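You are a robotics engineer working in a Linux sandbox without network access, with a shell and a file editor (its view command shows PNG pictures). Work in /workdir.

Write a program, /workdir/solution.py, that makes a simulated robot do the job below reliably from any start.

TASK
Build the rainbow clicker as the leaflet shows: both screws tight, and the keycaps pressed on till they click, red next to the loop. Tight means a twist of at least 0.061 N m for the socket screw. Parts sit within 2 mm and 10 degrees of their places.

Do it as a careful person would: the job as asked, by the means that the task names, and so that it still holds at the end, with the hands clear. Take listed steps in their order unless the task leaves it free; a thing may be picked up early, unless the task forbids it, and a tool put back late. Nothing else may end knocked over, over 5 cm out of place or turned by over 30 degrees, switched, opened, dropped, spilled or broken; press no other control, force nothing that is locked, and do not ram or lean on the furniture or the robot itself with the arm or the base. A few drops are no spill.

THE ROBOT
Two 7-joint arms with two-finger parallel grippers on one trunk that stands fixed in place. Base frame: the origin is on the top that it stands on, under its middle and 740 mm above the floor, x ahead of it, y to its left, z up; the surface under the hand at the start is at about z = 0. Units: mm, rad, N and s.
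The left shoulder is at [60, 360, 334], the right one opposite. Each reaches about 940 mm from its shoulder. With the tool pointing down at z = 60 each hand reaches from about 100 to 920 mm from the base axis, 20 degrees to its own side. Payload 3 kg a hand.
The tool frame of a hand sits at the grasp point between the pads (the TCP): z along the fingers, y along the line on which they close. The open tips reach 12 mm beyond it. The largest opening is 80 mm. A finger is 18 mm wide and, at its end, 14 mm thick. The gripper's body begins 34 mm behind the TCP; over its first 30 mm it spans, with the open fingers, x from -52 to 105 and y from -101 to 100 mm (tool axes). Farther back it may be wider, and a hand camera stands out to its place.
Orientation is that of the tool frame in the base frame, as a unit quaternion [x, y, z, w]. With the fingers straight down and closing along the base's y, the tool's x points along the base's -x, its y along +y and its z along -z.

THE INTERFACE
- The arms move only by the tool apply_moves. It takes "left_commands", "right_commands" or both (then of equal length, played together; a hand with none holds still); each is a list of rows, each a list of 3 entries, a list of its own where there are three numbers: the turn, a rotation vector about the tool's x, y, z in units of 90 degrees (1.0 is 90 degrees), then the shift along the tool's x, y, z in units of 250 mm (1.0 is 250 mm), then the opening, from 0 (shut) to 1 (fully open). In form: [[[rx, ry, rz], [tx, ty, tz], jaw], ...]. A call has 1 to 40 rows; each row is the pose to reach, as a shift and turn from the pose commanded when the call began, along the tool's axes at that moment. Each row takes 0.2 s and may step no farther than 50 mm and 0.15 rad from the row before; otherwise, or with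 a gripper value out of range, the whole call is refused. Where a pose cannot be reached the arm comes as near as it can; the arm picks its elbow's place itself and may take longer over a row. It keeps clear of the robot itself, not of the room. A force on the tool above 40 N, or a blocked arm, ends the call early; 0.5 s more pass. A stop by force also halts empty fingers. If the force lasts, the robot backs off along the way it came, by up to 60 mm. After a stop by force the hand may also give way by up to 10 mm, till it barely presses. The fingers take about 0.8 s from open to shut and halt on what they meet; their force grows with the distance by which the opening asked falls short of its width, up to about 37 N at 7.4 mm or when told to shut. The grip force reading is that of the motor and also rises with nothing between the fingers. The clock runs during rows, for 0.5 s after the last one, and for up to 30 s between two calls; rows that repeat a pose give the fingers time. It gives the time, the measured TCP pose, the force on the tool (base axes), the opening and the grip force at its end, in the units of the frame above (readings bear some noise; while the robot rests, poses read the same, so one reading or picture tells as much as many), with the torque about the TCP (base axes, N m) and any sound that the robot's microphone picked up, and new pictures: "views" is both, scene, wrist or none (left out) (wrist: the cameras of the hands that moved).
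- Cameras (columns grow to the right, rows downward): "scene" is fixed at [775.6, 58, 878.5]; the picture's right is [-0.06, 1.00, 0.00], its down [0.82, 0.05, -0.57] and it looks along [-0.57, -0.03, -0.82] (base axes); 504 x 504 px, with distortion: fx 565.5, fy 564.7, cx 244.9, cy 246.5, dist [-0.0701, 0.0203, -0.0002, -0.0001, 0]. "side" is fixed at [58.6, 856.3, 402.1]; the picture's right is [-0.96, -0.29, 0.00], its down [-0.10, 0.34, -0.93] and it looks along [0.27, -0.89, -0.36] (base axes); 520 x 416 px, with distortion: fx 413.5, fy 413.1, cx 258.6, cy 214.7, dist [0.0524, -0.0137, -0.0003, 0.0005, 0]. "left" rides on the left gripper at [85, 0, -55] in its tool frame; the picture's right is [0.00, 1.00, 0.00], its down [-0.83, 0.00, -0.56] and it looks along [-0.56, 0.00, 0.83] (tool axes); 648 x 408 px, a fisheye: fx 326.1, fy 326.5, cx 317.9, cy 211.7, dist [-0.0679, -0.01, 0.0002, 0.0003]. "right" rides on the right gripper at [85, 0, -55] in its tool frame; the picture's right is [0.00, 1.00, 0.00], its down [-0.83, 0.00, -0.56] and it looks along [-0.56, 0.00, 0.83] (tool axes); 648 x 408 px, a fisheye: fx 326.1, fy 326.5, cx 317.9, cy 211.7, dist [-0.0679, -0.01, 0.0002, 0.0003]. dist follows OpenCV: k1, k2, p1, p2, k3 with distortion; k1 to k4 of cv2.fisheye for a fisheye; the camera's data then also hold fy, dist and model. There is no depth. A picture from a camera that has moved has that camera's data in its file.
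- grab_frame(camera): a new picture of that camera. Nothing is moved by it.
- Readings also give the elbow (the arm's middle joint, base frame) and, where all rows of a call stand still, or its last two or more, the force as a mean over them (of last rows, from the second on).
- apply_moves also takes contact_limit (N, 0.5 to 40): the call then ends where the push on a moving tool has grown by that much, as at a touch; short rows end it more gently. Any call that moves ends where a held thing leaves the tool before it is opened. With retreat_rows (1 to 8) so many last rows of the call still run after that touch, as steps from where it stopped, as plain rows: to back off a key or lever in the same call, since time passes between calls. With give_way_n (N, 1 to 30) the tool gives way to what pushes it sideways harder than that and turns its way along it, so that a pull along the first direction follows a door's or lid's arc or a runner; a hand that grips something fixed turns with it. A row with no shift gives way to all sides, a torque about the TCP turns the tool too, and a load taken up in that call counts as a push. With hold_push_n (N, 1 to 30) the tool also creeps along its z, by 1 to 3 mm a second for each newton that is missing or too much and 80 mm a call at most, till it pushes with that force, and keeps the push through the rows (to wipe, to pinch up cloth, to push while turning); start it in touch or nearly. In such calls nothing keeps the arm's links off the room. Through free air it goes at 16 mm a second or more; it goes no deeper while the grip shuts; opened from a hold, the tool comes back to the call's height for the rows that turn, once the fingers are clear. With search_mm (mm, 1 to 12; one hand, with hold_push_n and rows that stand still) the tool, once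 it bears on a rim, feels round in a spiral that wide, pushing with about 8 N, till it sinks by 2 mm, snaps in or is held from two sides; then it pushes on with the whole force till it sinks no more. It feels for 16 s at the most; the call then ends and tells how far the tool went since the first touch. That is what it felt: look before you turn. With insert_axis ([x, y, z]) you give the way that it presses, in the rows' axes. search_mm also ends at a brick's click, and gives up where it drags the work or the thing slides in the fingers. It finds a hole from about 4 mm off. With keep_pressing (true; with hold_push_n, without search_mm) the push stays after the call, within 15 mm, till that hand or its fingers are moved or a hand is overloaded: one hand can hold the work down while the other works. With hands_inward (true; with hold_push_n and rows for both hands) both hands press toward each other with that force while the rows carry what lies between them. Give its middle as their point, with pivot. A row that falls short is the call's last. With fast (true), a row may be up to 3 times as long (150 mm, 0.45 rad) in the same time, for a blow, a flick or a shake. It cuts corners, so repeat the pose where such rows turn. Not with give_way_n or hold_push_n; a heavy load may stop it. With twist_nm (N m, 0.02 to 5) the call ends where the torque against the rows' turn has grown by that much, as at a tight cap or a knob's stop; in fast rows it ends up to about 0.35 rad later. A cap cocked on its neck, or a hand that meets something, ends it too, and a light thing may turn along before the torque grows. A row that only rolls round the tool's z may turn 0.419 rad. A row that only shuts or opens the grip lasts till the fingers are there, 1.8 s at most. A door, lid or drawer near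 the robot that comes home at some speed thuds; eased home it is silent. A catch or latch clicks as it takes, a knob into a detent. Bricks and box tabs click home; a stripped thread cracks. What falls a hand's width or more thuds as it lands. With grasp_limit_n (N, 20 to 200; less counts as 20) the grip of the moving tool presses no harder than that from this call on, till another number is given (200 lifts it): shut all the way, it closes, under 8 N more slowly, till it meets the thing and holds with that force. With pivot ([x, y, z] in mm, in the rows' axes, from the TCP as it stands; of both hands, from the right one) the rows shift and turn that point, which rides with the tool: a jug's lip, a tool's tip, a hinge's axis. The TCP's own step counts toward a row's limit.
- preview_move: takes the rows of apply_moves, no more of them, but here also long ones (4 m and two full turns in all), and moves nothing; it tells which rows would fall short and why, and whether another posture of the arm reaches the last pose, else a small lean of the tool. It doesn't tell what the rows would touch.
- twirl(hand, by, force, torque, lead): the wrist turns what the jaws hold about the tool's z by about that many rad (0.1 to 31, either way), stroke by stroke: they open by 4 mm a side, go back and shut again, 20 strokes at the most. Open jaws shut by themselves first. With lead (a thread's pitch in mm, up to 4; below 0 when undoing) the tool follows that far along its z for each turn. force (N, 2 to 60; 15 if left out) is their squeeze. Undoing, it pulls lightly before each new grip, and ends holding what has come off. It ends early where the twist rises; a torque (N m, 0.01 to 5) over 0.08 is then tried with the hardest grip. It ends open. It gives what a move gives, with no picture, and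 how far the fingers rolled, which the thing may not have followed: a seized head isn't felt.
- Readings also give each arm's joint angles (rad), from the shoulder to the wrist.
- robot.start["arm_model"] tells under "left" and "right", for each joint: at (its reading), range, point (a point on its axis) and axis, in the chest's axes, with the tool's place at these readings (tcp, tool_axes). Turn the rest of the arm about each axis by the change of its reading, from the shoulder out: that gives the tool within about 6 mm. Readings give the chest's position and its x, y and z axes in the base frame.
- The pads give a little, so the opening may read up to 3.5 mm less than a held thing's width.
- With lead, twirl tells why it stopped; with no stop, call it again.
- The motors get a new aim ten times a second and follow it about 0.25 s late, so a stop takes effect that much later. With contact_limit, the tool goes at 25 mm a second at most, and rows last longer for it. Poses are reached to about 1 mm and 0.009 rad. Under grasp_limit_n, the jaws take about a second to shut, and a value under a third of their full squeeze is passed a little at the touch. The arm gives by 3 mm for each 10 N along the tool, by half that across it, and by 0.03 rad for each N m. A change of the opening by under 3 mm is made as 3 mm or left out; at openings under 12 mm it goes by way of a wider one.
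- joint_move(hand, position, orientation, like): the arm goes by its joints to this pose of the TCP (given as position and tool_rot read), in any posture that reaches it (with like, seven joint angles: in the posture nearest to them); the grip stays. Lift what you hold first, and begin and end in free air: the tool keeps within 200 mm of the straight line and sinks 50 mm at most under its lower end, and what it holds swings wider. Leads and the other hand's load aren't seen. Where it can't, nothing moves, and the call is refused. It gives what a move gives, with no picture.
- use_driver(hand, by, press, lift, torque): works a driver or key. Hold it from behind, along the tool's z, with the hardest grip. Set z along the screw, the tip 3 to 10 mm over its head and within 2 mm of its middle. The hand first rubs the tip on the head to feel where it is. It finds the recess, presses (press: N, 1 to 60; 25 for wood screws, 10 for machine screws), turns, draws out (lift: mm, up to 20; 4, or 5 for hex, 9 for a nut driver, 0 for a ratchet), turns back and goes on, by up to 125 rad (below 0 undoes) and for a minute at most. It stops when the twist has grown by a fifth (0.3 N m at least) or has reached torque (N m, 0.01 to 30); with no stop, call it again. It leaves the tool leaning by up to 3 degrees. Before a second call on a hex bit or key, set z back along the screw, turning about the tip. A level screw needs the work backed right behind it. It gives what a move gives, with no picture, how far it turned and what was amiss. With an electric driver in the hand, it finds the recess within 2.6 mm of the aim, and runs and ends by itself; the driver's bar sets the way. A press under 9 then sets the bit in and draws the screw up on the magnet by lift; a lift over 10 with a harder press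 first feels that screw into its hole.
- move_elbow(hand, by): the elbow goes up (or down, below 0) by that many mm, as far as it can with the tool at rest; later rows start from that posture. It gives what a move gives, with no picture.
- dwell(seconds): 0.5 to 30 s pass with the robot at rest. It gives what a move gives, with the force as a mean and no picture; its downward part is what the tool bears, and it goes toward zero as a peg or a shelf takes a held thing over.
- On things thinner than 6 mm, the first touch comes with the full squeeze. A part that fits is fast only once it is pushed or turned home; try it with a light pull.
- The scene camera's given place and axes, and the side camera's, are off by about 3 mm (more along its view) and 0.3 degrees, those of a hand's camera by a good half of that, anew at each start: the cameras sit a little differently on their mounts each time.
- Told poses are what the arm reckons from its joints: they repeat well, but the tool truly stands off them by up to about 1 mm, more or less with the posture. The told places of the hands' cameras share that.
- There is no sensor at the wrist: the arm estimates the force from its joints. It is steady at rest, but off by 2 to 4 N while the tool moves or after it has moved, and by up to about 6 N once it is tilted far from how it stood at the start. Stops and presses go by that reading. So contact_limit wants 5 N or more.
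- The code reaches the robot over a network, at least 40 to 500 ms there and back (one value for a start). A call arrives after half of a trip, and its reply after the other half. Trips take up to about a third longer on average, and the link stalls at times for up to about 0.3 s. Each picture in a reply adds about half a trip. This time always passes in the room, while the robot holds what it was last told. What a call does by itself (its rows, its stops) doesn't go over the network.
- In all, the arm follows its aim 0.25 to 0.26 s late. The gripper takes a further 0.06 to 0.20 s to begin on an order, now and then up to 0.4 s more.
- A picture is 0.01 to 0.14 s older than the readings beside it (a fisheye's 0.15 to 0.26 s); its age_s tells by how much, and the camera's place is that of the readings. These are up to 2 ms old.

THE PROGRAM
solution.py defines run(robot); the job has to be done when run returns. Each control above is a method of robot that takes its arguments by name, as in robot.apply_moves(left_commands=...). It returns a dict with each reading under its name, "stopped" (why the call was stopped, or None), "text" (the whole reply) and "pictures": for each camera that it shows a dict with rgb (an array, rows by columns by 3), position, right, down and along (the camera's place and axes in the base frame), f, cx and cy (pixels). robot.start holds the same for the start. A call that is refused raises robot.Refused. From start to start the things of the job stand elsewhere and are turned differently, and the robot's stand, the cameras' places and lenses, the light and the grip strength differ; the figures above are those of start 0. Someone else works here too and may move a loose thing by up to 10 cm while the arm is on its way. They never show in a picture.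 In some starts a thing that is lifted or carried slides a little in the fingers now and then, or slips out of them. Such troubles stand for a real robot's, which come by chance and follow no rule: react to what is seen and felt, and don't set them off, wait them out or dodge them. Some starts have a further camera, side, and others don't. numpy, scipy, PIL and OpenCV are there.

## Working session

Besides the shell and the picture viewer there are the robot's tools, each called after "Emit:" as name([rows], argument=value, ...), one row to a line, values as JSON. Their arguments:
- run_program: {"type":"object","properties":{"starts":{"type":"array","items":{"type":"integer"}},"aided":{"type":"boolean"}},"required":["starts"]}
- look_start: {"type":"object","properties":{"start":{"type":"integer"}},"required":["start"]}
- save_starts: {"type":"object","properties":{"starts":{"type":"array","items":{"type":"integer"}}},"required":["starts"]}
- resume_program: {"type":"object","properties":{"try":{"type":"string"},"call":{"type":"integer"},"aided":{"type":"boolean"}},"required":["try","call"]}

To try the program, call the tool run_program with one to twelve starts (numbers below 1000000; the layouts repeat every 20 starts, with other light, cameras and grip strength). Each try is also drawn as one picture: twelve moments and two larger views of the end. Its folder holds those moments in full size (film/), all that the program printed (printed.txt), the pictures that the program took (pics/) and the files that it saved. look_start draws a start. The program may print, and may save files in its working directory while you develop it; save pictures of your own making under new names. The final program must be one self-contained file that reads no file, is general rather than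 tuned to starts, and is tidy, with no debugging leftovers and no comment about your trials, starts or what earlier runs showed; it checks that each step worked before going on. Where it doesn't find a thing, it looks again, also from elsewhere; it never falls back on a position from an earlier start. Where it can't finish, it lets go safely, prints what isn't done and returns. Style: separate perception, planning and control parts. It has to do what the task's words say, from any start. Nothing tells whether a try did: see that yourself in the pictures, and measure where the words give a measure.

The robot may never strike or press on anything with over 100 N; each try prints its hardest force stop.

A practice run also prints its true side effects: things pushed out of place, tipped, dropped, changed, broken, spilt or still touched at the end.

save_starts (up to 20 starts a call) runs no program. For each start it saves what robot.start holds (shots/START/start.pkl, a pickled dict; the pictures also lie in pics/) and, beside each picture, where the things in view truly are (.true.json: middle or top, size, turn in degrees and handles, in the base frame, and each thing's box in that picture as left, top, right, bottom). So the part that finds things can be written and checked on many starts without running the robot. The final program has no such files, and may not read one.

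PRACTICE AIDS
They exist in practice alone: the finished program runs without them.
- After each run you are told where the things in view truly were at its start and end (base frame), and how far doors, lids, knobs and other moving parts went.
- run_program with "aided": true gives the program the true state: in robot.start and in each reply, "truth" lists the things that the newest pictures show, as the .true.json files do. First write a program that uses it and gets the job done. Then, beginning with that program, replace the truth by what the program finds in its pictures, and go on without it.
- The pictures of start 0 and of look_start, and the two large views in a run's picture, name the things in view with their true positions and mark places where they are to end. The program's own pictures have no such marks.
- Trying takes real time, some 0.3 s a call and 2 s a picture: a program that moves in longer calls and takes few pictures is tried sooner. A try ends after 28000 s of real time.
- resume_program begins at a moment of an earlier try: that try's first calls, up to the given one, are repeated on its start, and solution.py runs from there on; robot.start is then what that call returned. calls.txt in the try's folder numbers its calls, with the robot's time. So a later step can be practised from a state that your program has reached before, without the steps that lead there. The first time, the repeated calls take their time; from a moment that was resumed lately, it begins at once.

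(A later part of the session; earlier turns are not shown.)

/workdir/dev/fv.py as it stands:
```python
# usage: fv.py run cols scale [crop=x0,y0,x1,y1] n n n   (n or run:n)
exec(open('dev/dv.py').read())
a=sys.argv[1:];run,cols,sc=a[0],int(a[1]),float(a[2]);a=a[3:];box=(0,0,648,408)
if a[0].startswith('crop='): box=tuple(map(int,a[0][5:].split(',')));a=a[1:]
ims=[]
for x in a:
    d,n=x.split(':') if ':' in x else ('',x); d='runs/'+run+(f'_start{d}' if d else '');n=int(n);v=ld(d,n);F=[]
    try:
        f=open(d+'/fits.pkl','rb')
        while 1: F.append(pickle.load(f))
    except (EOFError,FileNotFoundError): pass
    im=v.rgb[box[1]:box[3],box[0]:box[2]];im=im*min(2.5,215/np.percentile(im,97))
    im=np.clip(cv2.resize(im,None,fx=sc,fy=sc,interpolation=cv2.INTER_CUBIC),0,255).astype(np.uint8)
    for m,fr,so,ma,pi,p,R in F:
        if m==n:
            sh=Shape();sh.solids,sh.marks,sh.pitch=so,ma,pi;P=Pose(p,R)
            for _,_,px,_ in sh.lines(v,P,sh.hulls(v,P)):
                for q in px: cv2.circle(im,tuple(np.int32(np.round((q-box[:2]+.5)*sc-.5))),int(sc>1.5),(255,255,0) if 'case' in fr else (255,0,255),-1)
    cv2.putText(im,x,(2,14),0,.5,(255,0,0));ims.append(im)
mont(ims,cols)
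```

Emit:
run_program(starts=[0,4,9,11,18,19], aided=true)

```text
start 0: the program ran to its end; ended at 1564 s after 949 calls; force stops 0; side effects: none; picture: runs/064_start0/film.png
truly, at the start (base frame, mm): key switch middle [167.0, 190.0, 7.0], turned 40.0 degrees; key switch middle [200.0, 234.0, 17.0], turned 102.0 degrees; key switch middle [284.0, 280.0, 17.0], turned -49.0 degrees; key switch middle [480.0, 0.0, 9.0], turned -30.0 degrees; key switch middle [438.0, 57.0, 17.0], turned -90.0 degrees; key switch middle [205.0, 395.0, 9.0], turned 9.0 degrees; top plate middle [362.0, 36.0, 20.0], turned -85.0 degrees; keycap middle [354.0, -165.0, 14.0], turned -75.0 degrees; keycap middle [164.0, -239.0, 6.0], turned 135.0 degrees; keycap middle [382.0, -122.0, 14.0], turned 134.0 degrees; keycap middle [310.0, -105.0, 14.0], turned 29.0 degrees; keycap middle [358.0, -210.0, 14.0], turned -68.0 degrees; keycap middle [224.0, -198.0, 12.0], turned -34.0 degrees; socket screw middle [378.0, 210.0, 11.0], turned -95.0 degrees; socket screw middle [403.0, 140.0, 11.0], turned -94.0 degrees; hex screwdriver middle [427.0, -194.0, 60.0], turned -85.0 degrees
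truly, at the end (base frame, mm): key switch middle [275.0, -10.0, 28.0], turned -175.0 degrees; key switch middle [273.0, 16.0, 28.0], turned 95.0 degrees; key switch middle [266.0, 93.0, 28.0], turned 5.0 degrees; key switch middle [271.0, 42.0, 28.0], turned -85.0 degrees; key switch middle [269.0, 68.0, 28.0], turned 5.0 degrees; key switch middle [278.0, -36.0, 28.0], turned -85.0 degrees; top plate middle [272.0, 29.0, 28.0], turned -85.0 degrees; keycap middle [364.0, -228.0, 14.0], turned -72.0 degrees; keycap middle [164.0, -239.0, 6.0], turned 135.0 degrees; keycap middle [382.0, -122.0, 14.0], turned 134.0 degrees; keycap middle [300.0, -172.0, 14.0], turned -60.0 degrees; keycap middle [368.0, -254.0, 6.0], turned -74.0 degrees; keycap middle [223.0, -199.0, 11.0], turned -34.0 degrees; socket screw middle [378.0, 210.0, 11.0], turned -95.0 degrees; socket screw middle [403.0, 140.0, 11.0], turned -94.0 degrees; yellow t-shirt middle [422.0, 480.0, 33.0], its own corners (two of the hem, then the upper outer ends) [[434.0, 415.0, 1.0], [425.0, 463.0, 1.0], [518.0, 522.0, 1.0], [354.0, 420.0, 1.0]], the middle of its top edge [428.0, 559.0, 1.0], 19% lying open
The clicker is built.

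start 4: the program ran to its end; ended at 1346 s after 884 calls; force stops 0; side effects: none; picture: runs/064_start4/film.png
truly, at the start (base frame, mm): key switch middle [240.0, 237.0, 1.0], turned 133.0 degrees; key switch middle [193.0, 62.0, 1.0], turned 33.0 degrees; key switch middle [349.0, 229.0, 1.0], turned -126.0 degrees; key switch middle [428.0, -57.0, 9.0], turned 13.0 degrees; key switch middle [455.0, 152.0, 9.0], turned -108.0 degrees; key switch middle [240.0, 312.0, 1.0], turned 173.0 degrees; top plate middle [350.0, -62.0, 11.0], turned -96.0 degrees; keycap middle [305.0, -258.0, 6.0], turned -86.0 degrees; keycap middle [93.0, -168.0, -2.0], turned -97.0 degrees; keycap middle [310.0, -213.0, 6.0], turned -93.0 degrees; keycap middle [255.0, -208.0, 6.0], turned -114.0 degrees; keycap middle [304.0, -336.0, 3.0], turned 168.0 degrees; keycap middle [211.0, -255.0, 6.0], turned 148.0 degrees; socket screw middle [422.0, 142.0, 3.0], turned -160.0 degrees; socket screw middle [436.0, 27.0, 3.0], turned -94.0 degrees; hex screwdriver middle [371.0, -300.0, 52.0], turned -96.0 degrees
truly, at the end (base frame, mm): key switch middle [267.0, 13.0, 20.0], turned 174.0 degrees; key switch middle [262.0, -39.0, 20.0], turned -96.0 degrees; key switch middle [259.0, -65.0, 20.0], turned -96.0 degrees; key switch middle [264.0, -13.0, 20.0], turned 84.0 degrees; key switch middle [256.0, -91.0, 20.0], turned -96.0 degrees; key switch middle [254.0, -116.0, 20.0], turned -96.0 degrees; top plate middle [261.0, -52.0, 20.0], turned -96.0 degrees; keycap middle [320.0, -306.0, 6.0], turned -66.0 degrees; keycap middle [93.0, -168.0, -2.0], turned -97.0 degrees; keycap middle [318.0, -280.0, 6.0], turned -50.0 degrees; keycap middle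 [255.0, -208.0, 6.0], turned -114.0 degrees; keycap middle [308.0, -354.0, -2.0], turned -153.0 degrees; keycap middle [211.0, -255.0, 6.0], turned 148.0 degrees; socket screw middle [422.0, 142.0, 3.0], turned -160.0 degrees; socket screw middle [436.0, 27.0, 3.0], turned -94.0 degrees; folded yellow t-shirt middle [421.0, -513.0, 30.0], turned -95.0 degrees
The clicker is built.

start 9: the program ran to its end; ended at 1578 s after 905 calls; force stops 0; side effects: none; picture: runs/064_start9/film.png
truly, at the start (base frame, mm): key switch middle [210.0, 134.0, 13.0], turned 1.0 degrees; key switch middle [148.0, 272.0, 5.0], turned -83.0 degrees; key switch middle [252.0, 196.0, 13.0], turned -45.0 degrees; key switch middle [454.0, 217.0, 5.0], turned 3.0 degrees; key switch middle [417.0, 48.0, 13.0], turned 102.0 degrees; key switch middle [219.0, 187.0, 13.0], turned 101.0 degrees; top plate middle [343.0, 21.0, 16.0], turned -91.0 degrees; keycap middle [316.0, -179.0, 10.0], turned -81.0 degrees; keycap middle [237.0, -266.0, 2.0], turned -54.0 degrees; keycap middle [316.0, -134.0, 10.0], turned -88.0 degrees; keycap middle [229.0, -137.0, 10.0], turned 156.0 degrees; keycap middle [306.0, -242.0, 10.0], turned -141.0 degrees; keycap middle [172.0, -152.0, 2.0], turned -25.0 degrees; socket screw middle [360.0, 211.0, 7.0], turned 105.0 degrees; socket screw middle [420.0, 171.0, 7.0], turned 136.0 degrees; hex screwdriver middle [385.0, -214.0, 56.0], turned -91.0 degrees
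truly, at the end (base frame, mm): key switch middle [254.0, 9.0, 24.0], turned 89.0 degrees; key switch middle [253.0, -43.0, 24.0], turned -1.0 degrees; key switch middle [254.0, 61.0, 24.0], turned -1.0 degrees; key switch middle [254.0, 35.0, 24.0], turned 89.0 degrees; key switch middle [255.0, 87.0, 24.0], turned 179.0 degrees; key switch middle [253.0, -17.0, 24.0], turned 179.0 degrees; top plate middle [254.0, 22.0, 24.0], turned -91.0 degrees; keycap middle [322.0, -203.0, 10.0], turned -58.0 degrees; keycap middle [237.0, -266.0, 2.0], turned -54.0 degrees; keycap middle [329.0, -154.0, 10.0], turned -20.0 degrees; keycap middle [229.0, -137.0, 10.0], turned 156.0 degrees; keycap middle [306.0, -242.0, 10.0], turned -141.0 degrees; keycap middle [172.0, -152.0, 2.0], turned -25.0 degrees; socket screw middle [360.0, 211.0, 7.0], turned 105.0 degrees; socket screw middle [420.0, 171.0, 7.0], turned 136.0 degrees; yellow t-shirt middle [448.0, 457.0, 29.0], its own corners (two of the hem, then the upper outer ends) [[453.0, 391.0, -3.0], [449.0, 440.0, -3.0], [548.0, 489.0, -3.0], [374.0, 404.0, -3.0]], the middle of its top edge [462.0, 535.0, -2.0], 19% lying open
The clicker is built.

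start 11: the program ran to its end; ended at 1600 s after 894 calls; force stops 0; side effects: none; picture: runs/064_start11/film.png
truly, at the start (base frame, mm): key switch middle [203.0, 77.0, 10.0], turned -90.0 degrees; key switch middle [200.0, 130.0, 10.0], turned -153.0 degrees; key switch middle [210.0, 253.0, 10.0], turned 37.0 degrees; key switch middle [465.0, 33.0, 2.0], turned -27.0 degrees; key switch middle [390.0, 64.0, 10.0], turned 36.0 degrees; key switch middle [269.0, 286.0, 2.0], turned -149.0 degrees; top plate middle [352.0, 6.0, 13.0], turned -84.0 degrees; keycap middle [348.0, -196.0, 7.0], turned -74.0 degrees; keycap middle [233.0, -293.0, 3.0], turned -158.0 degrees; keycap middle [363.0, -139.0, 7.0], turned -36.0 degrees; keycap middle [197.0, -128.0, -1.0], turned -4.0 degrees; keycap middle [375.0, -273.0, 3.0], turned 98.0 degrees; keycap middle [307.0, -259.0, 7.0], turned 157.0 degrees; socket screw middle [396.0, 234.0, 4.0], turned -107.0 degrees; socket screw middle [447.0, 164.0, -4.0], turned -66.0 degrees; folded yellow t-shirt middle [514.0, -421.0, 32.0], turned -83.0 degrees
truly, at the end (base frame, mm): key switch middle [258.0, 35.0, 21.0], turned -84.0 degrees; key switch middle [267.0, -43.0, 21.0], turned -84.0 degrees; key switch middle [264.0, -17.0, 21.0], turned 6.0 degrees; key switch middle [269.0, -69.0, 21.0], turned -84.0 degrees; key switch middle [256.0, 61.0, 21.0], turned 96.0 degrees; key switch middle [261.0, 9.0, 21.0], turned -84.0 degrees; top plate middle [263.0, -3.0, 21.0], turned -84.0 degrees; keycap middle [357.0, -222.0, 7.0], turned -57.0 degrees; keycap middle [233.0, -293.0, 3.0], turned -160.0 degrees; keycap middle [363.0, -139.0, 7.0], turned -36.0 degrees; keycap middle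 [197.0, -128.0, -1.0], turned -4.0 degrees; keycap middle [376.0, -273.0, 3.0], turned 96.0 degrees; keycap middle [308.0, -259.0, 7.0], turned 157.0 degrees; socket screw middle [396.0, 234.0, 4.0], turned -107.0 degrees; socket screw middle [447.0, 164.0, -4.0], turned -66.0 degrees; yellow t-shirt middle [404.0, 451.0, 26.0], its own corners (two of the hem, then the upper outer ends) [[417.0, 386.0, -6.0], [408.0, 434.0, -6.0], [500.0, 495.0, -6.0], [337.0, 389.0, -6.0]], the middle of its top edge [409.0, 530.0, -6.0], 19% lying open
The clicker is built.

start 18: the program ran to its end; ended at 2179 s after 1198 calls; force stops 0; side effects: none; picture: runs/064_start18/film.png
truly, at the start (base frame, mm): key switch middle [245.0, 196.0, 2.0], turned -68.0 degrees; key switch middle [-5.0, 74.0, 2.0], turned -16.0 degrees; key switch middle [124.0, 54.0, 10.0], turned -67.0 degrees; key switch middle [342.0, 13.0, 10.0], turned 62.0 degrees; key switch middle [371.0, -189.0, 10.0], turned 135.0 degrees; key switch middle [91.0, 219.0, 2.0], turned 56.0 degrees; top plate middle [290.0, -109.0, 13.0], turned -83.0 degrees; keycap middle [288.0, -310.0, 7.0], turned -73.0 degrees; keycap middle [180.0, -358.0, 7.0], turned -57.0 degrees; keycap middle [283.0, -266.0, 7.0], turned -80.0 degrees; keycap middle [153.0, -288.0, 5.0], turned -83.0 degrees; keycap middle [293.0, -355.0, 7.0], turned -66.0 degrees; keycap middle [234.0, -317.0, 7.0], turned -94.0 degrees; socket screw middle [350.0, 95.0, 4.0], turned -59.0 degrees; socket screw middle [276.0, 47.0, 4.0], turned -163.0 degrees; clicker leaflet middle [522.0, -121.0, 126.0], turned -87.0 degrees
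truly, at the end (base frame, mm): key switch middle [218.0, -78.0, 21.0], turned 8.0 degrees; key switch middle [232.0, -181.0, 21.0], turned 7.0 degrees; key switch middle [222.0, -104.0, 21.0], turned 8.0 degrees; key switch middle [215.0, -52.0, 21.0], turned 7.0 degrees; key switch middle [225.0, -130.0, 21.0], turned -172.0 degrees; key switch middle [228.0, -155.0, 21.0], turned -82.0 degrees; top plate middle [223.0, -117.0, 21.0], turned -83.0 degrees; keycap middle [331.0, -352.0, 7.0], turned -43.0 degrees; keycap middle [205.0, -355.0, 7.0], turned -56.0 degrees; keycap middle [323.0, -280.0, 7.0], turned -9.0 degrees; keycap middle [155.0, -288.0, -1.0], turned -87.0 degrees; keycap middle [330.0, -383.0, 4.0], turned -82.0 degrees; keycap middle [258.0, -313.0, 7.0], turned -94.0 degrees; socket screw middle [368.0, 100.0, 4.0], turned -57.0 degrees; socket screw middle [295.0, 51.0, 4.0], turned -162.0 degrees; folded yellow t-shirt middle [456.0, -534.0, 32.0], turned -82.0 degrees
The clicker is built.

start 19: the program ran to its end; ended at 1379 s after 909 calls; force stops 0; side effects: none; picture: runs/064_start19/film.png
truly, at the start (base frame, mm): key switch middle [167.0, 113.0, 2.0], turned -107.0 degrees; key switch middle [284.0, 184.0, 10.0], turned -11.0 degrees; key switch middle [232.0, 304.0, 2.0], turned -139.0 degrees; key switch middle [431.0, -46.0, 2.0], turned 166.0 degrees; key switch middle [375.0, -10.0, 10.0], turned -19.0 degrees; key switch middle [173.0, 203.0, 2.0], turned -6.0 degrees; top plate middle [326.0, 12.0, 13.0], turned -95.0 degrees; keycap middle [307.0, -186.0, 7.0], turned -119.0 degrees; keycap middle [214.0, -269.0, -1.0], turned 127.0 degrees; keycap middle [289.0, -141.0, 7.0], turned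 -92.0 degrees; keycap middle [157.0, -119.0, 5.0], turned 138.0 degrees; keycap middle [285.0, -262.0, 5.0], turned 0.0 degrees; keycap middle [230.0, -181.0, 7.0], turned -106.0 degrees; socket screw middle [439.0, 230.0, 1.0], turned 24.0 degrees; socket screw middle [432.0, 72.0, -4.0], turned 150.0 degrees; hex screwdriver middle [352.0, -226.0, 53.0], turned -95.0 degrees
truly, at the end (base frame, mm): key switch middle [238.0, 33.0, 21.0], turned 175.0 degrees; key switch middle [233.0, -19.0, 21.0], turned 85.0 degrees; key switch middle [236.0, 7.0, 21.0], turned 175.0 degrees; key switch middle [231.0, -45.0, 21.0], turned 85.0 degrees; key switch middle [242.0, 85.0, 21.0], turned -95.0 degrees; key switch middle [240.0, 59.0, 21.0], turned 85.0 degrees; top plate middle [237.0, 20.0, 21.0], turned -95.0 degrees; keycap middle [313.0, -191.0, 7.0], turned -122.0 degrees; keycap middle [214.0, -269.0, -1.0], turned 127.0 degrees; keycap middle [298.0, -173.0, 7.0], turned -30.0 degrees; keycap middle [156.0, -119.0, 4.0], turned 139.0 degrees; keycap middle [285.0, -262.0, 4.0], turned -5.0 degrees; keycap middle [230.0, -181.0, 7.0], turned -106.0 degrees; socket screw middle [437.0, 228.0, 1.0], turned 10.0 degrees; socket screw middle [433.0, 73.0, -4.0], turned 96.0 degrees; folded yellow t-shirt middle [406.0, -438.0, 32.0], turned -93.0 degrees
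The clicker is built.
```

```bash
cd /workdir; for s in 0 4 9 11 18 19; do echo "== $s"; sed -n '/STEP 7/,$p' runs/064_start$s/log.txt | grep -E "STEP|DROP|SETBACK|take (push|get|take|lay)|GIVEUP|fit top|STOP" | sed -E 's/ \[[^]]*\] cpu.*//; s/build_in top plate real.*//; s/take (take|get at|push|lay) the top plate( down)? (l|r)[a-z]* (c-?[0-9]+).*/\1 \3 \4/; s/fit top plate \[[^]]*\] \[[^]]*\]/fit/; s/SETBACK/SB/; s/ +/ /g' | grep -v "forced drop" | tr '\n' '|' | sed 's/| *[0-9.]* STEP/\nSTEP/g' | cut -c1-900; echo; done
```

```text
== 0
 535.0 STEP 7 step real 565| 552.9 take l c3| 575.6 DROP 28.54 2.24| 596.0 fit y-85.3 t17.9 s0.43 True TRUE [ 0.4 -1. 0.6] y-85.0 t19| 596.0 SB found no way to take the top plate v57| 596.0 SB found no way to get at the top plate v57| 609.2 push l c-48| 626.4 fit y-85.3 t0.2 s0.67 True TRUE [ 0.1 0. -0.5] y-85.0 t0| 626.4 SB found no way to take the top plate v59| 626.4 SB found no way to get at the top plate v59| 632.3 push l c-48| 655.5 SB found no way to take the top plate v61| 655.5 SB found no way to get at the top plate v61| 657.8 push l c-48| 681.2 SB found no way to take the top plate v63| 695.2 SB found no way to take the top plate v65| 697.0 get at l c10| 710.0 lay l c-9| 731.8 fit y-85.3 t0.4 s0.54 True TRUE [ 0.2 -0.6 0.5] y-85.0 t0| 738.1 take l c3
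STEP 8 step real 832| 809.4 take l c7| 826.9 DROP -34.31 1.33| 842.7 fit y-85.1 t21.0 s0.72 True TRUE [ 0.8 -0.8 0. ] y-85.0 t19| 842.7 SB found no way to take the top plate v82| 842.7 SB found no way to get at the top plate v82| 848.6 push l c-48| 865.9 fit y-84.5 t0.5 s0.60 True TRUE [ 0.3 -0.5 0.2] y-84.0 t0| 865.9 SB found no way to take the top plate v84| 865.9 SB found no way to get at the top plate v84| 872.3 push l c-48| 901.5 take r c73
STEP 9 step real 1017| 969.0 take r c4| 990.1 DROP 45.37 -0.46|1009.2 fit y-85.2 t0.1 s0.62 True TRUE [-0. 0.5 0.7] y-85.0 t0|1009.2 SB found no way to take the top plate v100|1009.2 SB found no way to get at the top plate v100|1015.5 push r c-48|1039.4 take r c98|1053.5 SB the top plate has slid in the fingers v105|1064.6 SB found no way to see the kit v107|1082.3 lay r c-9|1096.1 fit y-84.6 t0.4 s0.72 True TRUE [0.2 0.7 0.7] y-85.0 t0|1106.7 take r c0
STEP 10 step real 1260|1154.2 take r c4|1172.2 DROP 58.26 1.94|1191.3 fit y-83.5 t16.9 s0.77 True TRUE [-0.2 0.4 0.2] y-83.0 t17|1191.3 SB found no way to take the top plate v120|1191.3 SB found no way to get at the top plate v120|1197.1 push r c-48|1214.0 SB found no way to take the top plate v122|1220.4 get at r c30|1231.8 lay r c-9|1249.9 fit y-84.3 t0.1 s0.72 True TRUE [-0.2 0.8 0.6] y-84.0 t0|1256.2 take r c0
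STEP 11 step real 1423|1318.7 take r c4|1336.6 DROP 23.32 0.79|1348.5 fit y-85.1 t31.5 s0.76 True TRUE [-1. 0.6 0.3] y-85.0 t31|1348.5 SB found no way to take the top plate v139|1348.5 SB found no way to get at the top plate v139|1354.2 push r c-48|1373.7 fit y-85.1 t25.6 s0.74 True TRUE [-0.4 0.6 1.1] y-85.0 t26|1373.7 SB found no way to take the top plate v141|1373.7 SB found no way to get at the top plate v141|1378.8 push r c-48|1395.6 fit y-85.6 t0.4 s0.72 True TRUE [-0.3 0.4 0.6] y-86.0 t0|1395.6 SB found no way to take the top plate v143|1395.6 SB found no way to get at the top plate v143|1401.1 push r c-48|1422.0 SB found no way to take the top plate v145|1422.0 SB found no way to get at the top plate v145|1431.7 push r c-48|1451.5 SB found no way to take the top plate v147|1458.1 SB found no way to take the top plate v149|1461.5 get at r c10|1474.1 lay r c-9|1481.1 SB cannot get 
STEP 12 withdraw real 1724|

== 4
 395.6 STEP 7 step real 432| 408.3 take l c0| 427.6 DROP -41.64 -1.9| 441.7 fit y-101.4 t16.8 s0.70 True TRUE [-0.4 -0.1 -0.3] y-101.0 t17| 448.3 take l c86| 454.2 SB the fingers do not get down to the top plate v60| 494.4 take l c93
STEP 8 step real 599| 535.8 take l c4| 550.9 DROP 40.96 2.13| 568.3 fit y-95.0 t17.2 s0.73 True TRUE [-0.4 -0.2 0.1] y-95.0 t17| 568.3 SB found no way to take the top plate v76| 568.3 SB found no way to get at the top plate v76| 572.9 push l c-48| 593.5 fit y-95.8 t0.4 s0.63 True TRUE [ 0.1 0.4 -0.7] y-96.0 t0| 593.5 SB found no way to take the top plate v78| 593.5 SB found no way to get at the top plate v78| 598.9 push l c-48| 627.2 fit y-96.0 t0.5 s0.45 True TRUE [ 0.4 -2.1 -1.7] y-96.0 t0| 627.2 SB found no way to take the top plate v80| 627.2 SB found no way to get at the top plate v80| 635.0 push r c-48| 659.0 SB found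 no way to take the top plate v82| 659.0 SB found no way to get at the top plate v82| 661.1 push r c-48| 682.3 fit y-96.8 t0.7 s0.60 True TRUE [-0.1 -0.2 0. ] y-97.0 t0| 682.3 SB found no way to take the top plate v84| 701.9 SB found no way to take the top plate v88| 7
STEP 9 step real 966| 861.8 take l c4| 877.3 DROP 60.57 -1.48| 894.8 fit y-95.9 t21.6 s0.77 True TRUE [ 0.2 0.5 -0.4] y-96.0 t21| 894.8 SB found no way to take the top plate v113| 899.6 get at l c38| 922.3 lay l c-9| 939.5 fit y-96.3 t0.1 s0.73 True TRUE [-0.4 -0.2 -0.7] y-96.0 t0| 945.3 take l c0
STEP 10 step real 1139| 986.0 take l c4|1001.1 DROP 17.45 -0.71|1037.7 fit y-95.9 t19.5 s0.58 True TRUE [-0.2 0.3 -1.4] y-96.0 t161|1037.7 SB found no way to take the top plate v129|1037.7 SB found no way to get at the top plate v129|1044.8 push r c-48|1071.0 fit y-96.0 t13.4 s0.33 True TRUE [ 0.5 -1. 0.6] y-96.0 t166|1079.3 fit y-96.0 t13.5 s0.34 True TRUE [ 0.3 -0.5 1.1] y-96.0 t166|1092.8 fit y-95.9 t14.6 s0.66 True TRUE [-0.6 -1.1 -0.4] y-96.0 t166|1092.8 SB found no way to take the top plate v135|1098.5 get at r c38|1109.7 lay r c-9|1122.4 fit y-95.0 t0.4 s0.78 True TRUE [-0.9 -0.3 0.4] y-95.0 t180|1127.1 take r c7
STEP 11 step real 1336|1183.6 take r c11|1199.0 DROP 43.44 -1.09|1217.6 fit y-95.9 t17.3 s0.47 True TRUE [-0.2 0.9 -0.4] y-96.0 t163|1217.6 SB found no way to take the top plate v152|1217.6 SB found no way to get at the top plate v152|1222.4 push r c-48|1245.7 fit y-95.9 t1.4 s0.51 True TRUE [-0.2 1.2 -0.9] y-96.0 t180|1245.7 SB found no way to take the top plate v154|1245.7 SB found no way to get at the top plate v154|1251.3 push r c-48|1274.6 SB found no way to take the top plate v156|1281.0 get at r c38|1289.6 lay r c-9|1305.5 fit y-96.4 t0.6 s0.63 True TRUE [-1.1 0.7 -0.3] y-96.0 t180|1310.7 take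 r c7
STEP 12 withdraw real 1541|

== 9
 586.4 STEP 7 step real 582| 601.0 take l c2| 625.4 DROP 9.48 2.77| 645.5 fit y-90.5 t27.0 s0.37 True TRUE [-0.9 -0.3 -1.2] y-91.0 t32| 651.9 fit y-90.7 t10.2 s0.19 True TRUE [-2.6 -0.2 -5.8] y-91.0 t32| 662.2 fit y-90.8 t30.2 s0.56 True TRUE [-0.5 -0.3 -0.5] y-91.0 t32| 662.2 SB found no way to take the top plate v67| 662.2 SB found no way to get at the top plate v67| 681.8 push r c-48| 702.5 fit y-90.8 t26.0 s0.76 True TRUE [-0.5 -0.1 -0.5] y-91.0 t26| 702.5 SB found no way to take the top plate v69| 702.5 SB found no way to get at the top plate v69| 708.9 push r c-47| 730.9 fit y-90.8 t16.9 s0.65 True TRUE [-0.1 0. -0.4] y-91.0 t17| 730.9 SB found no way to take the top plate v71| 730.9 SB found no way to get at the top plate v71| 738.0 push r c-48| 757.5 SB found no way to take the top plate v73| 767.1 SB found no way to take the top plate v75| 771.1 get at r c13| 785.3 lay r c-9| 80
STEP 8 step real 870| 887.1 take r c4| 910.1 DROP 64.18 0.48| 927.3 fit y-90.7 t24.1 s0.76 True TRUE [-0.2 0. -1.2] y-91.0 t24| 927.3 SB found no way to take the top plate v92| 932.3 get at r c25| 946.3 lay r c-9| 951.3 STOP right the held thing left the tool None [ 1.5 -0.1 2. ] 5.9| 973.2 fit y-90.8 t18.9 s0.72 True TRUE [ 0.1 -0.3 -0.9] y-91.0 t19| 973.2 SB found no way to take the top plate v97| 979.2 get at r c7| 992.8 lay r c-9|1015.6 fit y-90.4 t0.0 s0.74 True TRUE [-0.1 0.1 -0.8] y-90.0 t0|1021.8 take r c0
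STEP 9 step real 1104|1071.8 take r c4|1091.2 DROP -43.49 -1.1|1106.3 fit y-93.4 t17.0 s0.64 True TRUE [ 0.3 -0. -1.2] y-93.0 t17|1106.3 SB found no way to take the top plate v111|1106.3 SB found no way to get at the top plate v111|1124.6 push l c-48|1142.0 fit y-90.2 t0.1 s0.66 True TRUE [-0.5 -0.3 -0.7] y-90.0 t0|1142.0 SB found no way to take the top plate v113|1142.0 SB found no way to get at the top plate v113|1147.4 push l c-48|1180.7 take r c93
STEP 10 step real 1267|1250.9 take r c4|1273.3 DROP 28.78 2.73|1290.7 fit y-90.8 t29.8 s0.69 True TRUE [ 0.2 -0.6 -1.1] y-91.0 t29|1290.7 SB found no way to take the top plate v129|1290.7 SB found no way to get at the top plate v129|1296.9 push r c-48|1325.4 fit y-90.8 t17.5 s0.60 True TRUE [-0.4 0.1 -0.6] y-91.0 t18|1325.4 SB found no way to take the top plate v133|1331.4 get at r c26|1342.6 lay r c-9|1359.3 fit y-92.4 t0.2 s0.74 True TRUE [-0.5 -0.3 -0.4] y-92.0 t0|1366.4 take r c0
STEP 11 step real 1476|1433.4 take r c4|1455.3 DROP 45.31 -2.0|1472.0 fit y-92.6 t2.3 s0.68 True TRUE [ 0.3 0. -0.6] y-93.0 t2|1472.0 SB found no way to take the top plate v150|1472.0 SB found no way to get at the top plate v150|1477.7 push r c-48|1497.8 fit y-90.9 t1.3 s0.68 True TRUE [ 0.2 -1.1 -0.7] y-91.0 t0|1497.8 SB found no way to take the top plate v152|1497.8 SB found no way to get at the top plate v152|1504.7 push r c-48|1535.2 take r c74
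STEP 12 withdraw real 1685|

== 11
 534.9 STEP 7 step real 538| 549.8 take r c1| 575.2 DROP 44.81 -0.17| 596.6 fit y-84.6 t0.2 s0.69 True TRUE [0.1 0.1 0.2] y-85.0 t0| 596.6 SB found no way to take the top plate v57| 596.6 SB found no way to get at the top plate v57| 602.0 push r c-47| 625.5 SB found no way to take the top plate v59| 625.5 SB found no way to get at the top plate v59| 628.7 push r c-47| 647.0 SB found no way to take the top plate v61| 647.0 SB found no way to get at the top plate v61| 650.5 push r c-47| 671.4 SB found no way to take the top plate v63| 684.1 SB found no way to take the top plate v65| 692.6 get at r c20| 705.0 lay r c-2| 723.9 fit y-84.4 t0.1 s0.78 True TRUE [ 0.4 -0.1 0.4] y-84.0 t0| 730.7 take r c1
STEP 8 step real 778| 803.0 take r c4| 813.7 STOP right the held thing left the tool None [0.3 0. 0.1] 0.0| 813.7 SB the right arm was stopped: stopped in row 1 (right hand): the held thing left the tool; the commanded pose is now the measured one v78| 825.2 fit y-84.0 t0.2 s0.70 True TRUE [ 0.6 -0.5 -0.7] y-84.0 t0| 833.0 take r c4| 852.9 DROP 14.67 0.89| 873.8 fit y-83.1 t17.0 s0.71 True TRUE [ 0.2 -0.4 -0.5] y-83.0 t17| 873.8 SB found no way to take the top plate v85| 873.8 SB found no way to get at the top plate v85| 880.0 push r c-48| 899.0 fit y-84.0 t0.3 s0.65 True TRUE [ 0.2 -0.5 0. ] y-84.0 t0| 899.0 SB found no way to take the top plate v87| 899.0 SB found no way to get at the top plate v87| 906.5 push r c-48| 925.0 SB found no way to take the top plate v89| 925.0 SB found no way to get at the top plate v89| 927.8 push r c-48| 951.9 take r c73
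STEP 9 step real 1006|1017.5 take r c4|1041.9 DROP -29.38 2.97|1062.0 fit y-84.4 t19.3 s0.68 True TRUE [0.5 0. 0.2] y-84.0 t19|1062.0 SB found no way to take the top plate v105|1062.0 SB found no way to get at the top plate v105|1078.9 push l c-48|1102.5 fit y-84.0 t0.6 s0.67 True TRUE [ 0.3 0.5 -0.2] y-84.0 t0|1102.5 SB found no way to take the top plate v107|1102.5 SB found no way to get at the top plate v107|1109.6 push l c-48|1150.5 take r c95
STEP 10 step real 1211|1231.7 take r c4|1255.2 DROP 26.05 0.64|1277.6 fit y-84.1 t6.3 s0.07 True TRUE [-1. -0.5 -2.5] y-84.0 t34|1294.0 fit y-84.1 t35.2 s0.78 True TRUE [ 0.8 -0.1 -0.5] y-84.0 t34|1294.0 SB found no way to take the top plate v125|1294.0 SB found no way to get at the top plate v125|1299.4 push r c-38|1317.4 fit y-84.0 t19.5 s0.68 True TRUE [-0. -0. 0.2] y-84.0 t20|1317.4 SB found no way to take the top plate v127|1317.4 SB found no way to get at the top plate v127|1322.9 push r c-48|1340.8 fit y-83.9 t16.8 s0.68 True TRUE [-0.3 -0.3 -0.1] y-84.0 t16|1340.8 SB found no way to take the top plate v129|1347.1 get at r c27|1362.7 lay r c-9|1380.2 fit y-85.0 t0.2 s0.77 True TRUE [-0. 0.1 0.1] y-85.0 t0|1391.5 take r c1
STEP 11 step real 1465|1467.9 take r c4|1489.0 DROP 63.11 2.27|1510.8 fit y-84.0 t20.1 s0.76 True TRUE [-0. -0.1 -0.3] y-84.0 t20|1510.8 SB found no way to take the top plate v146|1517.7 get at r c38|1528.4 lay r c-9|1546.2 fit y-83.9 t0.3 s0.78 True TRUE [ 0.5 -0.2 -0. ] y-84.0 t0|1557.6 take r c1
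STEP 12 withdraw real 1643|

== 18
 821.5 STEP 7 step real 887| 838.4 take l c0| 857.7 DROP -36.43 -2.62| 873.3 fit y-83.3 t18.1 s0.65 True TRUE [ 0.3 0.1 -0.6] y-83.0 t18| 873.3 SB found no way to take the top plate v78| 873.3 SB found no way to get at the top plate v78| 938.8 push l c32| 970.9 fit y-82.5 t0.4 s0.60 True TRUE [-0.6 -0.3 0.2] y-83.0 t0| 970.9 SB found no way to take the top plate v80| 970.9 SB found no way to get at the top plate v80| 989.4 push r c-38|1022.3 SB found no way to take the top plate v82|1022.3 SB found no way to get at the top plate v82|1038.7 push r c-48|1069.5 SB found no way to take the top plate v84|1069.5 SB found no way to get at the top plate v84|1086.3 push l c-48|1112.5 SB found no way to take the top plate v86|1112.5 SB found no way to get at the top plate v86|1133.6 push l c-48|1144.9 SB cannot get the top plate to lie well v86|1211.7 take r c110
STEP 8 step real 1290|1283.3 take l c4|1301.7 DROP 25.73 1.56|1318.8 fit y-82.6 t31.3 s0.70 True TRUE [-1. -0.1 -0.8] y-83.0 t32|1318.8 SB found no way to take the top plate v102|1318.8 SB found no way to get at the top plate v102|1330.2 push l c-48|1360.2 fit y-82.6 t0.5 s0.10 True TRUE [-1.7 0.6 -6.8] y-83.0 t26|1379.7 fit y-82.6 t26.3 s0.76 True TRUE [-0.6 -0.4 -0.8] y-83.0 t26|1379.7 SB found no way to take the top plate v106|1379.7 SB found no way to get at the top plate v106|1386.5 push r c-48|1404.1 fit y-82.6 t17.7 s0.71 True TRUE [-0.8 -0.3 0. ] y-83.0 t17|1404.1 SB found no way to take the top plate v108|1404.1 SB found no way to get at the top plate v108|1410.5 push r c-48|1429.3 fit y-83.1 t0.8 s0.61 True TRUE [-0.4 0.2 -0.8] y-83.0 t0|1429.3 SB found no way to take the top plate v110|1429.3 SB found no way to get at the top plate v110|1434.6 push r c-48|1455.3 SB found no wa
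STEP 9 step real 1558|1552.4 take l c4|1574.9 DROP 38.16 0.28|1594.8 fit y-82.6 t18.1 s0.63 True TRUE [-0.3 0. -0.7] y-83.0 t18|1594.8 SB found no way to take the top plate v128|1594.8 SB found no way to get at the top plate v128|1600.8 push l c-48|1631.7 SB found no way to take the top plate v130|1650.2 get at r c27|1664.9 lay r c-9|1696.1 fit y-81.5 t0.9 s0.76 True TRUE [ 0.1 -0.4 -0.8] y-82.0 t0|1709.5 take l c0
STEP 10 step real 1794|1782.0 take l c4|1804.7 DROP 60.72 -2.21|1824.5 fit y-82.6 t17.7 s0.78 True TRUE [-0.2 0.2 -0.9] y-83.0 t17|1824.5 SB found no way to take the top plate v147|1824.5 SB found no way to get at the top plate v147|1829.3 push l c-48|1860.9 SB found no way to take the top plate v149|1877.9 get at r c29|1892.0 lay r c-9|1925.6 fit y-83.6 t0.1 s0.78 True TRUE [-0.5 -0.4 -0.6] y-84.0 t0|1940.7 take l c0
STEP 11 step real 2023|2019.3 take l c4|2041.8 DROP 45.95 -1.89|2061.5 fit y-83.9 t1.9 s0.67 True TRUE [-0.1 0.5 -0.4] y-84.0 t2|2061.5 SB found no way to take the top plate v166|2061.5 SB found no way to get at the top plate v166|2067.4 push l c-48|2101.8 fit y-82.6 t0.4 s0.74 True TRUE [-1.1 -0. -0.2] y-83.0 t0|2101.8 SB found no way to take the top plate v168|2101.8 SB found no way to get at the top plate v168|2107.9 push r c-48|2139.5 take l c100
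STEP 12 withdraw real 2228|

== 19
 453.3 STEP 7 step real 447| 462.2 take l c2| 480.2 DROP 26.16 -2.72| 494.9 fit y-94.8 t26.0 s0.41 True TRUE [-0.9 0.5 -0.4] y-95.0 t30| 494.9 SB found no way to take the top plate v60| 494.9 SB found no way to get at the top plate v60| 515.0 push r c-48| 533.0 fit y-94.7 t17.5 s0.74 True TRUE [-0.1 -0. -0.7] y-95.0 t18| 533.0 SB found no way to take the top plate v62| 533.0 SB found no way to get at the top plate v62| 538.5 push r c-48| 558.5 fit y-95.2 t0.4 s0.72 True TRUE [-0.2 0.2 -0.5] y-95.0 t0| 558.5 SB found no way to take the top plate v64| 558.5 SB found no way to get at the top plate v64| 563.6 push r c-48| 584.4 SB found no way to take the top plate v66| 600.6 STOP right the arm was blocked (arm near the robot's body) None [-0.9 -3.3 -1.6] 49.6| 600.6 SB the right arm was stopped: stopped in row 27 (right hand): the arm was blocked (arm near the robot's body); the commanded p
STEP 8 step real 669| 680.4 take l c6| 699.3 DROP -44.61 0.1| 713.7 fit y-93.9 t1.0 s0.61 True TRUE [-0.6 0.1 -0. ] y-94.0 t0| 713.7 SB found no way to take the top plate v82| 713.7 SB found no way to get at the top plate v82| 723.8 push l c-47| 755.9 take r c92
STEP 9 step real 828| 828.5 take r c4| 847.1 DROP 53.86 -0.54| 859.0 fit y-94.8 t16.6 s0.80 True TRUE [ 0.3 -0.5 -0.4] y-95.0 t17| 859.0 SB found no way to take the top plate v98| 859.0 SB found no way to get at the top plate v98| 870.1 push r c-48| 893.3 SB found no way to take the top plate v100| 895.5 get at r c29| 906.2 lay r c-9| 923.7 fit y-108.8 t3.1 s0.28 True TRUE [-274.5 -61.6 13.3] y-94.0 t0| 931.2 fit y-108.8 t3.1 s0.28 True TRUE [-274.5 -61.6 13.3] y-94.0 t0| 940.5 fit y-109.2 t2.6 s0.21 True TRUE [-273.6 -61. 12.8] y-94.0 t0| 953.5 fit y-93.8 t0.6 s0.79 True TRUE [-0.1 -0.4 -0.1] y-94.0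 t0| 958.3 take r c0
STEP 10 step real 1060|1019.4 take r c4|1038.4 DROP 46.23 -2.51|1053.6 fit y-97.1 t2.0 s0.70 True TRUE [-0.1 -0.4 -0.2] y-97.0 t2|1053.6 SB found no way to take the top plate v121|1053.6 SB found no way to get at the top plate v121|1058.3 push r c-48|1076.1 fit y-94.9 t1.9 s0.61 True TRUE [-1. -0.1 -0.5] y-95.0 t0|1076.1 SB found no way to take the top plate v123|1076.1 SB found no way to get at the top plate v123|1082.6 push r c-48|1109.8 take r c95|1125.9 SB the top plate has slid in the fingers v128|1135.4 SB found no way to see the kit v130|1153.0 lay r c-9|1164.6 fit y-94.2 t0.9 s0.77 True TRUE [-0.2 -0.5 -0.4] y-94.0 t0|1173.9 take r c0
STEP 11 step real 1329|1214.2 take r c4|1229.5 DROP 7.46 -1.91|1247.0 fit y-94.8 t34.4 s0.67 True TRUE [-0.6 -0.4 0.4] y-95.0 t35|1247.0 SB found no way to take the top plate v143|1247.0 SB found no way to get at the top plate v143|1255.8 push r c-41|1273.3 fit y-94.8 t24.2 s0.72 True TRUE [-0.3 -0.2 -0.1] y-95.0 t25|1273.3 SB found no way to take the top plate v145|1280.3 get at r c29|1288.7 lay r c21|1291.0 STOP right the held thing left the tool None [-1.5 -1.7 -0.8] 15.5|1291.0 SB the right arm was stopped: stopped in row 8 (right hand): the held thing left the tool; the commanded pose is now the measured one v146|1300.5 SB found no way to see the kit v148|1318.0 lay r c51|1338.5 fit y-88.5 t0.3 s0.74 True TRUE [-0.2 -0.4 -0.2] y-89.0 t180|1343.9 take r c0
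STEP 12 withdraw real 1546|
```

```bash
cd /workdir && grep -n "fit top" runs/064_start4/log.txt | tail -4 | cut -c1-120; grep -n "fit top" runs/064_start19/log.txt | tail -4 | cut -c1-120; python dev/fv.py 064 2 1.1 4:117 4:138 19:131 19:150
```

```text
282:1122.4   fit top plate [137, 138] [351.85 -60.7   13.57] y-95.0 t0.4 s0.78 True TRUE [-0.9 -0.3  0.4] y-95.0 t180
309:1217.6   fit top plate [151, 152] [304.11 -56.95  11.24] y-95.9 t17.3 s0.47 True TRUE [-0.2  0.9 -0.4] y-96.0 t163
315:1245.7   fit top plate [153, 154] [304.11 -72.23   5.87] y-95.9 t1.4 s0.51 True TRUE [-0.2  1.2 -0.9] y-96.0 t180
329:1305.5   fit top plate [158, 159] [351.02 -62.68  14.27] y-96.4 t0.6 s0.63 True TRUE [-1.1  0.7 -0.3] y-96.0 t180
282:1164.6   fit top plate [131, 132] [326.24  12.49  16.37] y-94.2 t0.9 s0.77 True TRUE [-0.2 -0.5 -0.4] y-94.0 t0
306:1247.0   fit top plate [142, 143] [267.33  17.3   16.12] y-94.8 t34.4 s0.67 True TRUE [-0.6 -0.4  0.4] y-95.0 t35
312:1273.3   fit top plate [144, 145] [272.52 -20.92  14.82] y-94.8 t24.2 s0.72 True TRUE [-0.3 -0.2 -0.1] y-95.0 t25
331:1338.5   fit top plate [151, 152] [344.2   41.44  16.2 ] y-88.5 t0.3 s0.74 True TRUE [-0.2 -0.4 -0.2] y-89.0 t180
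```

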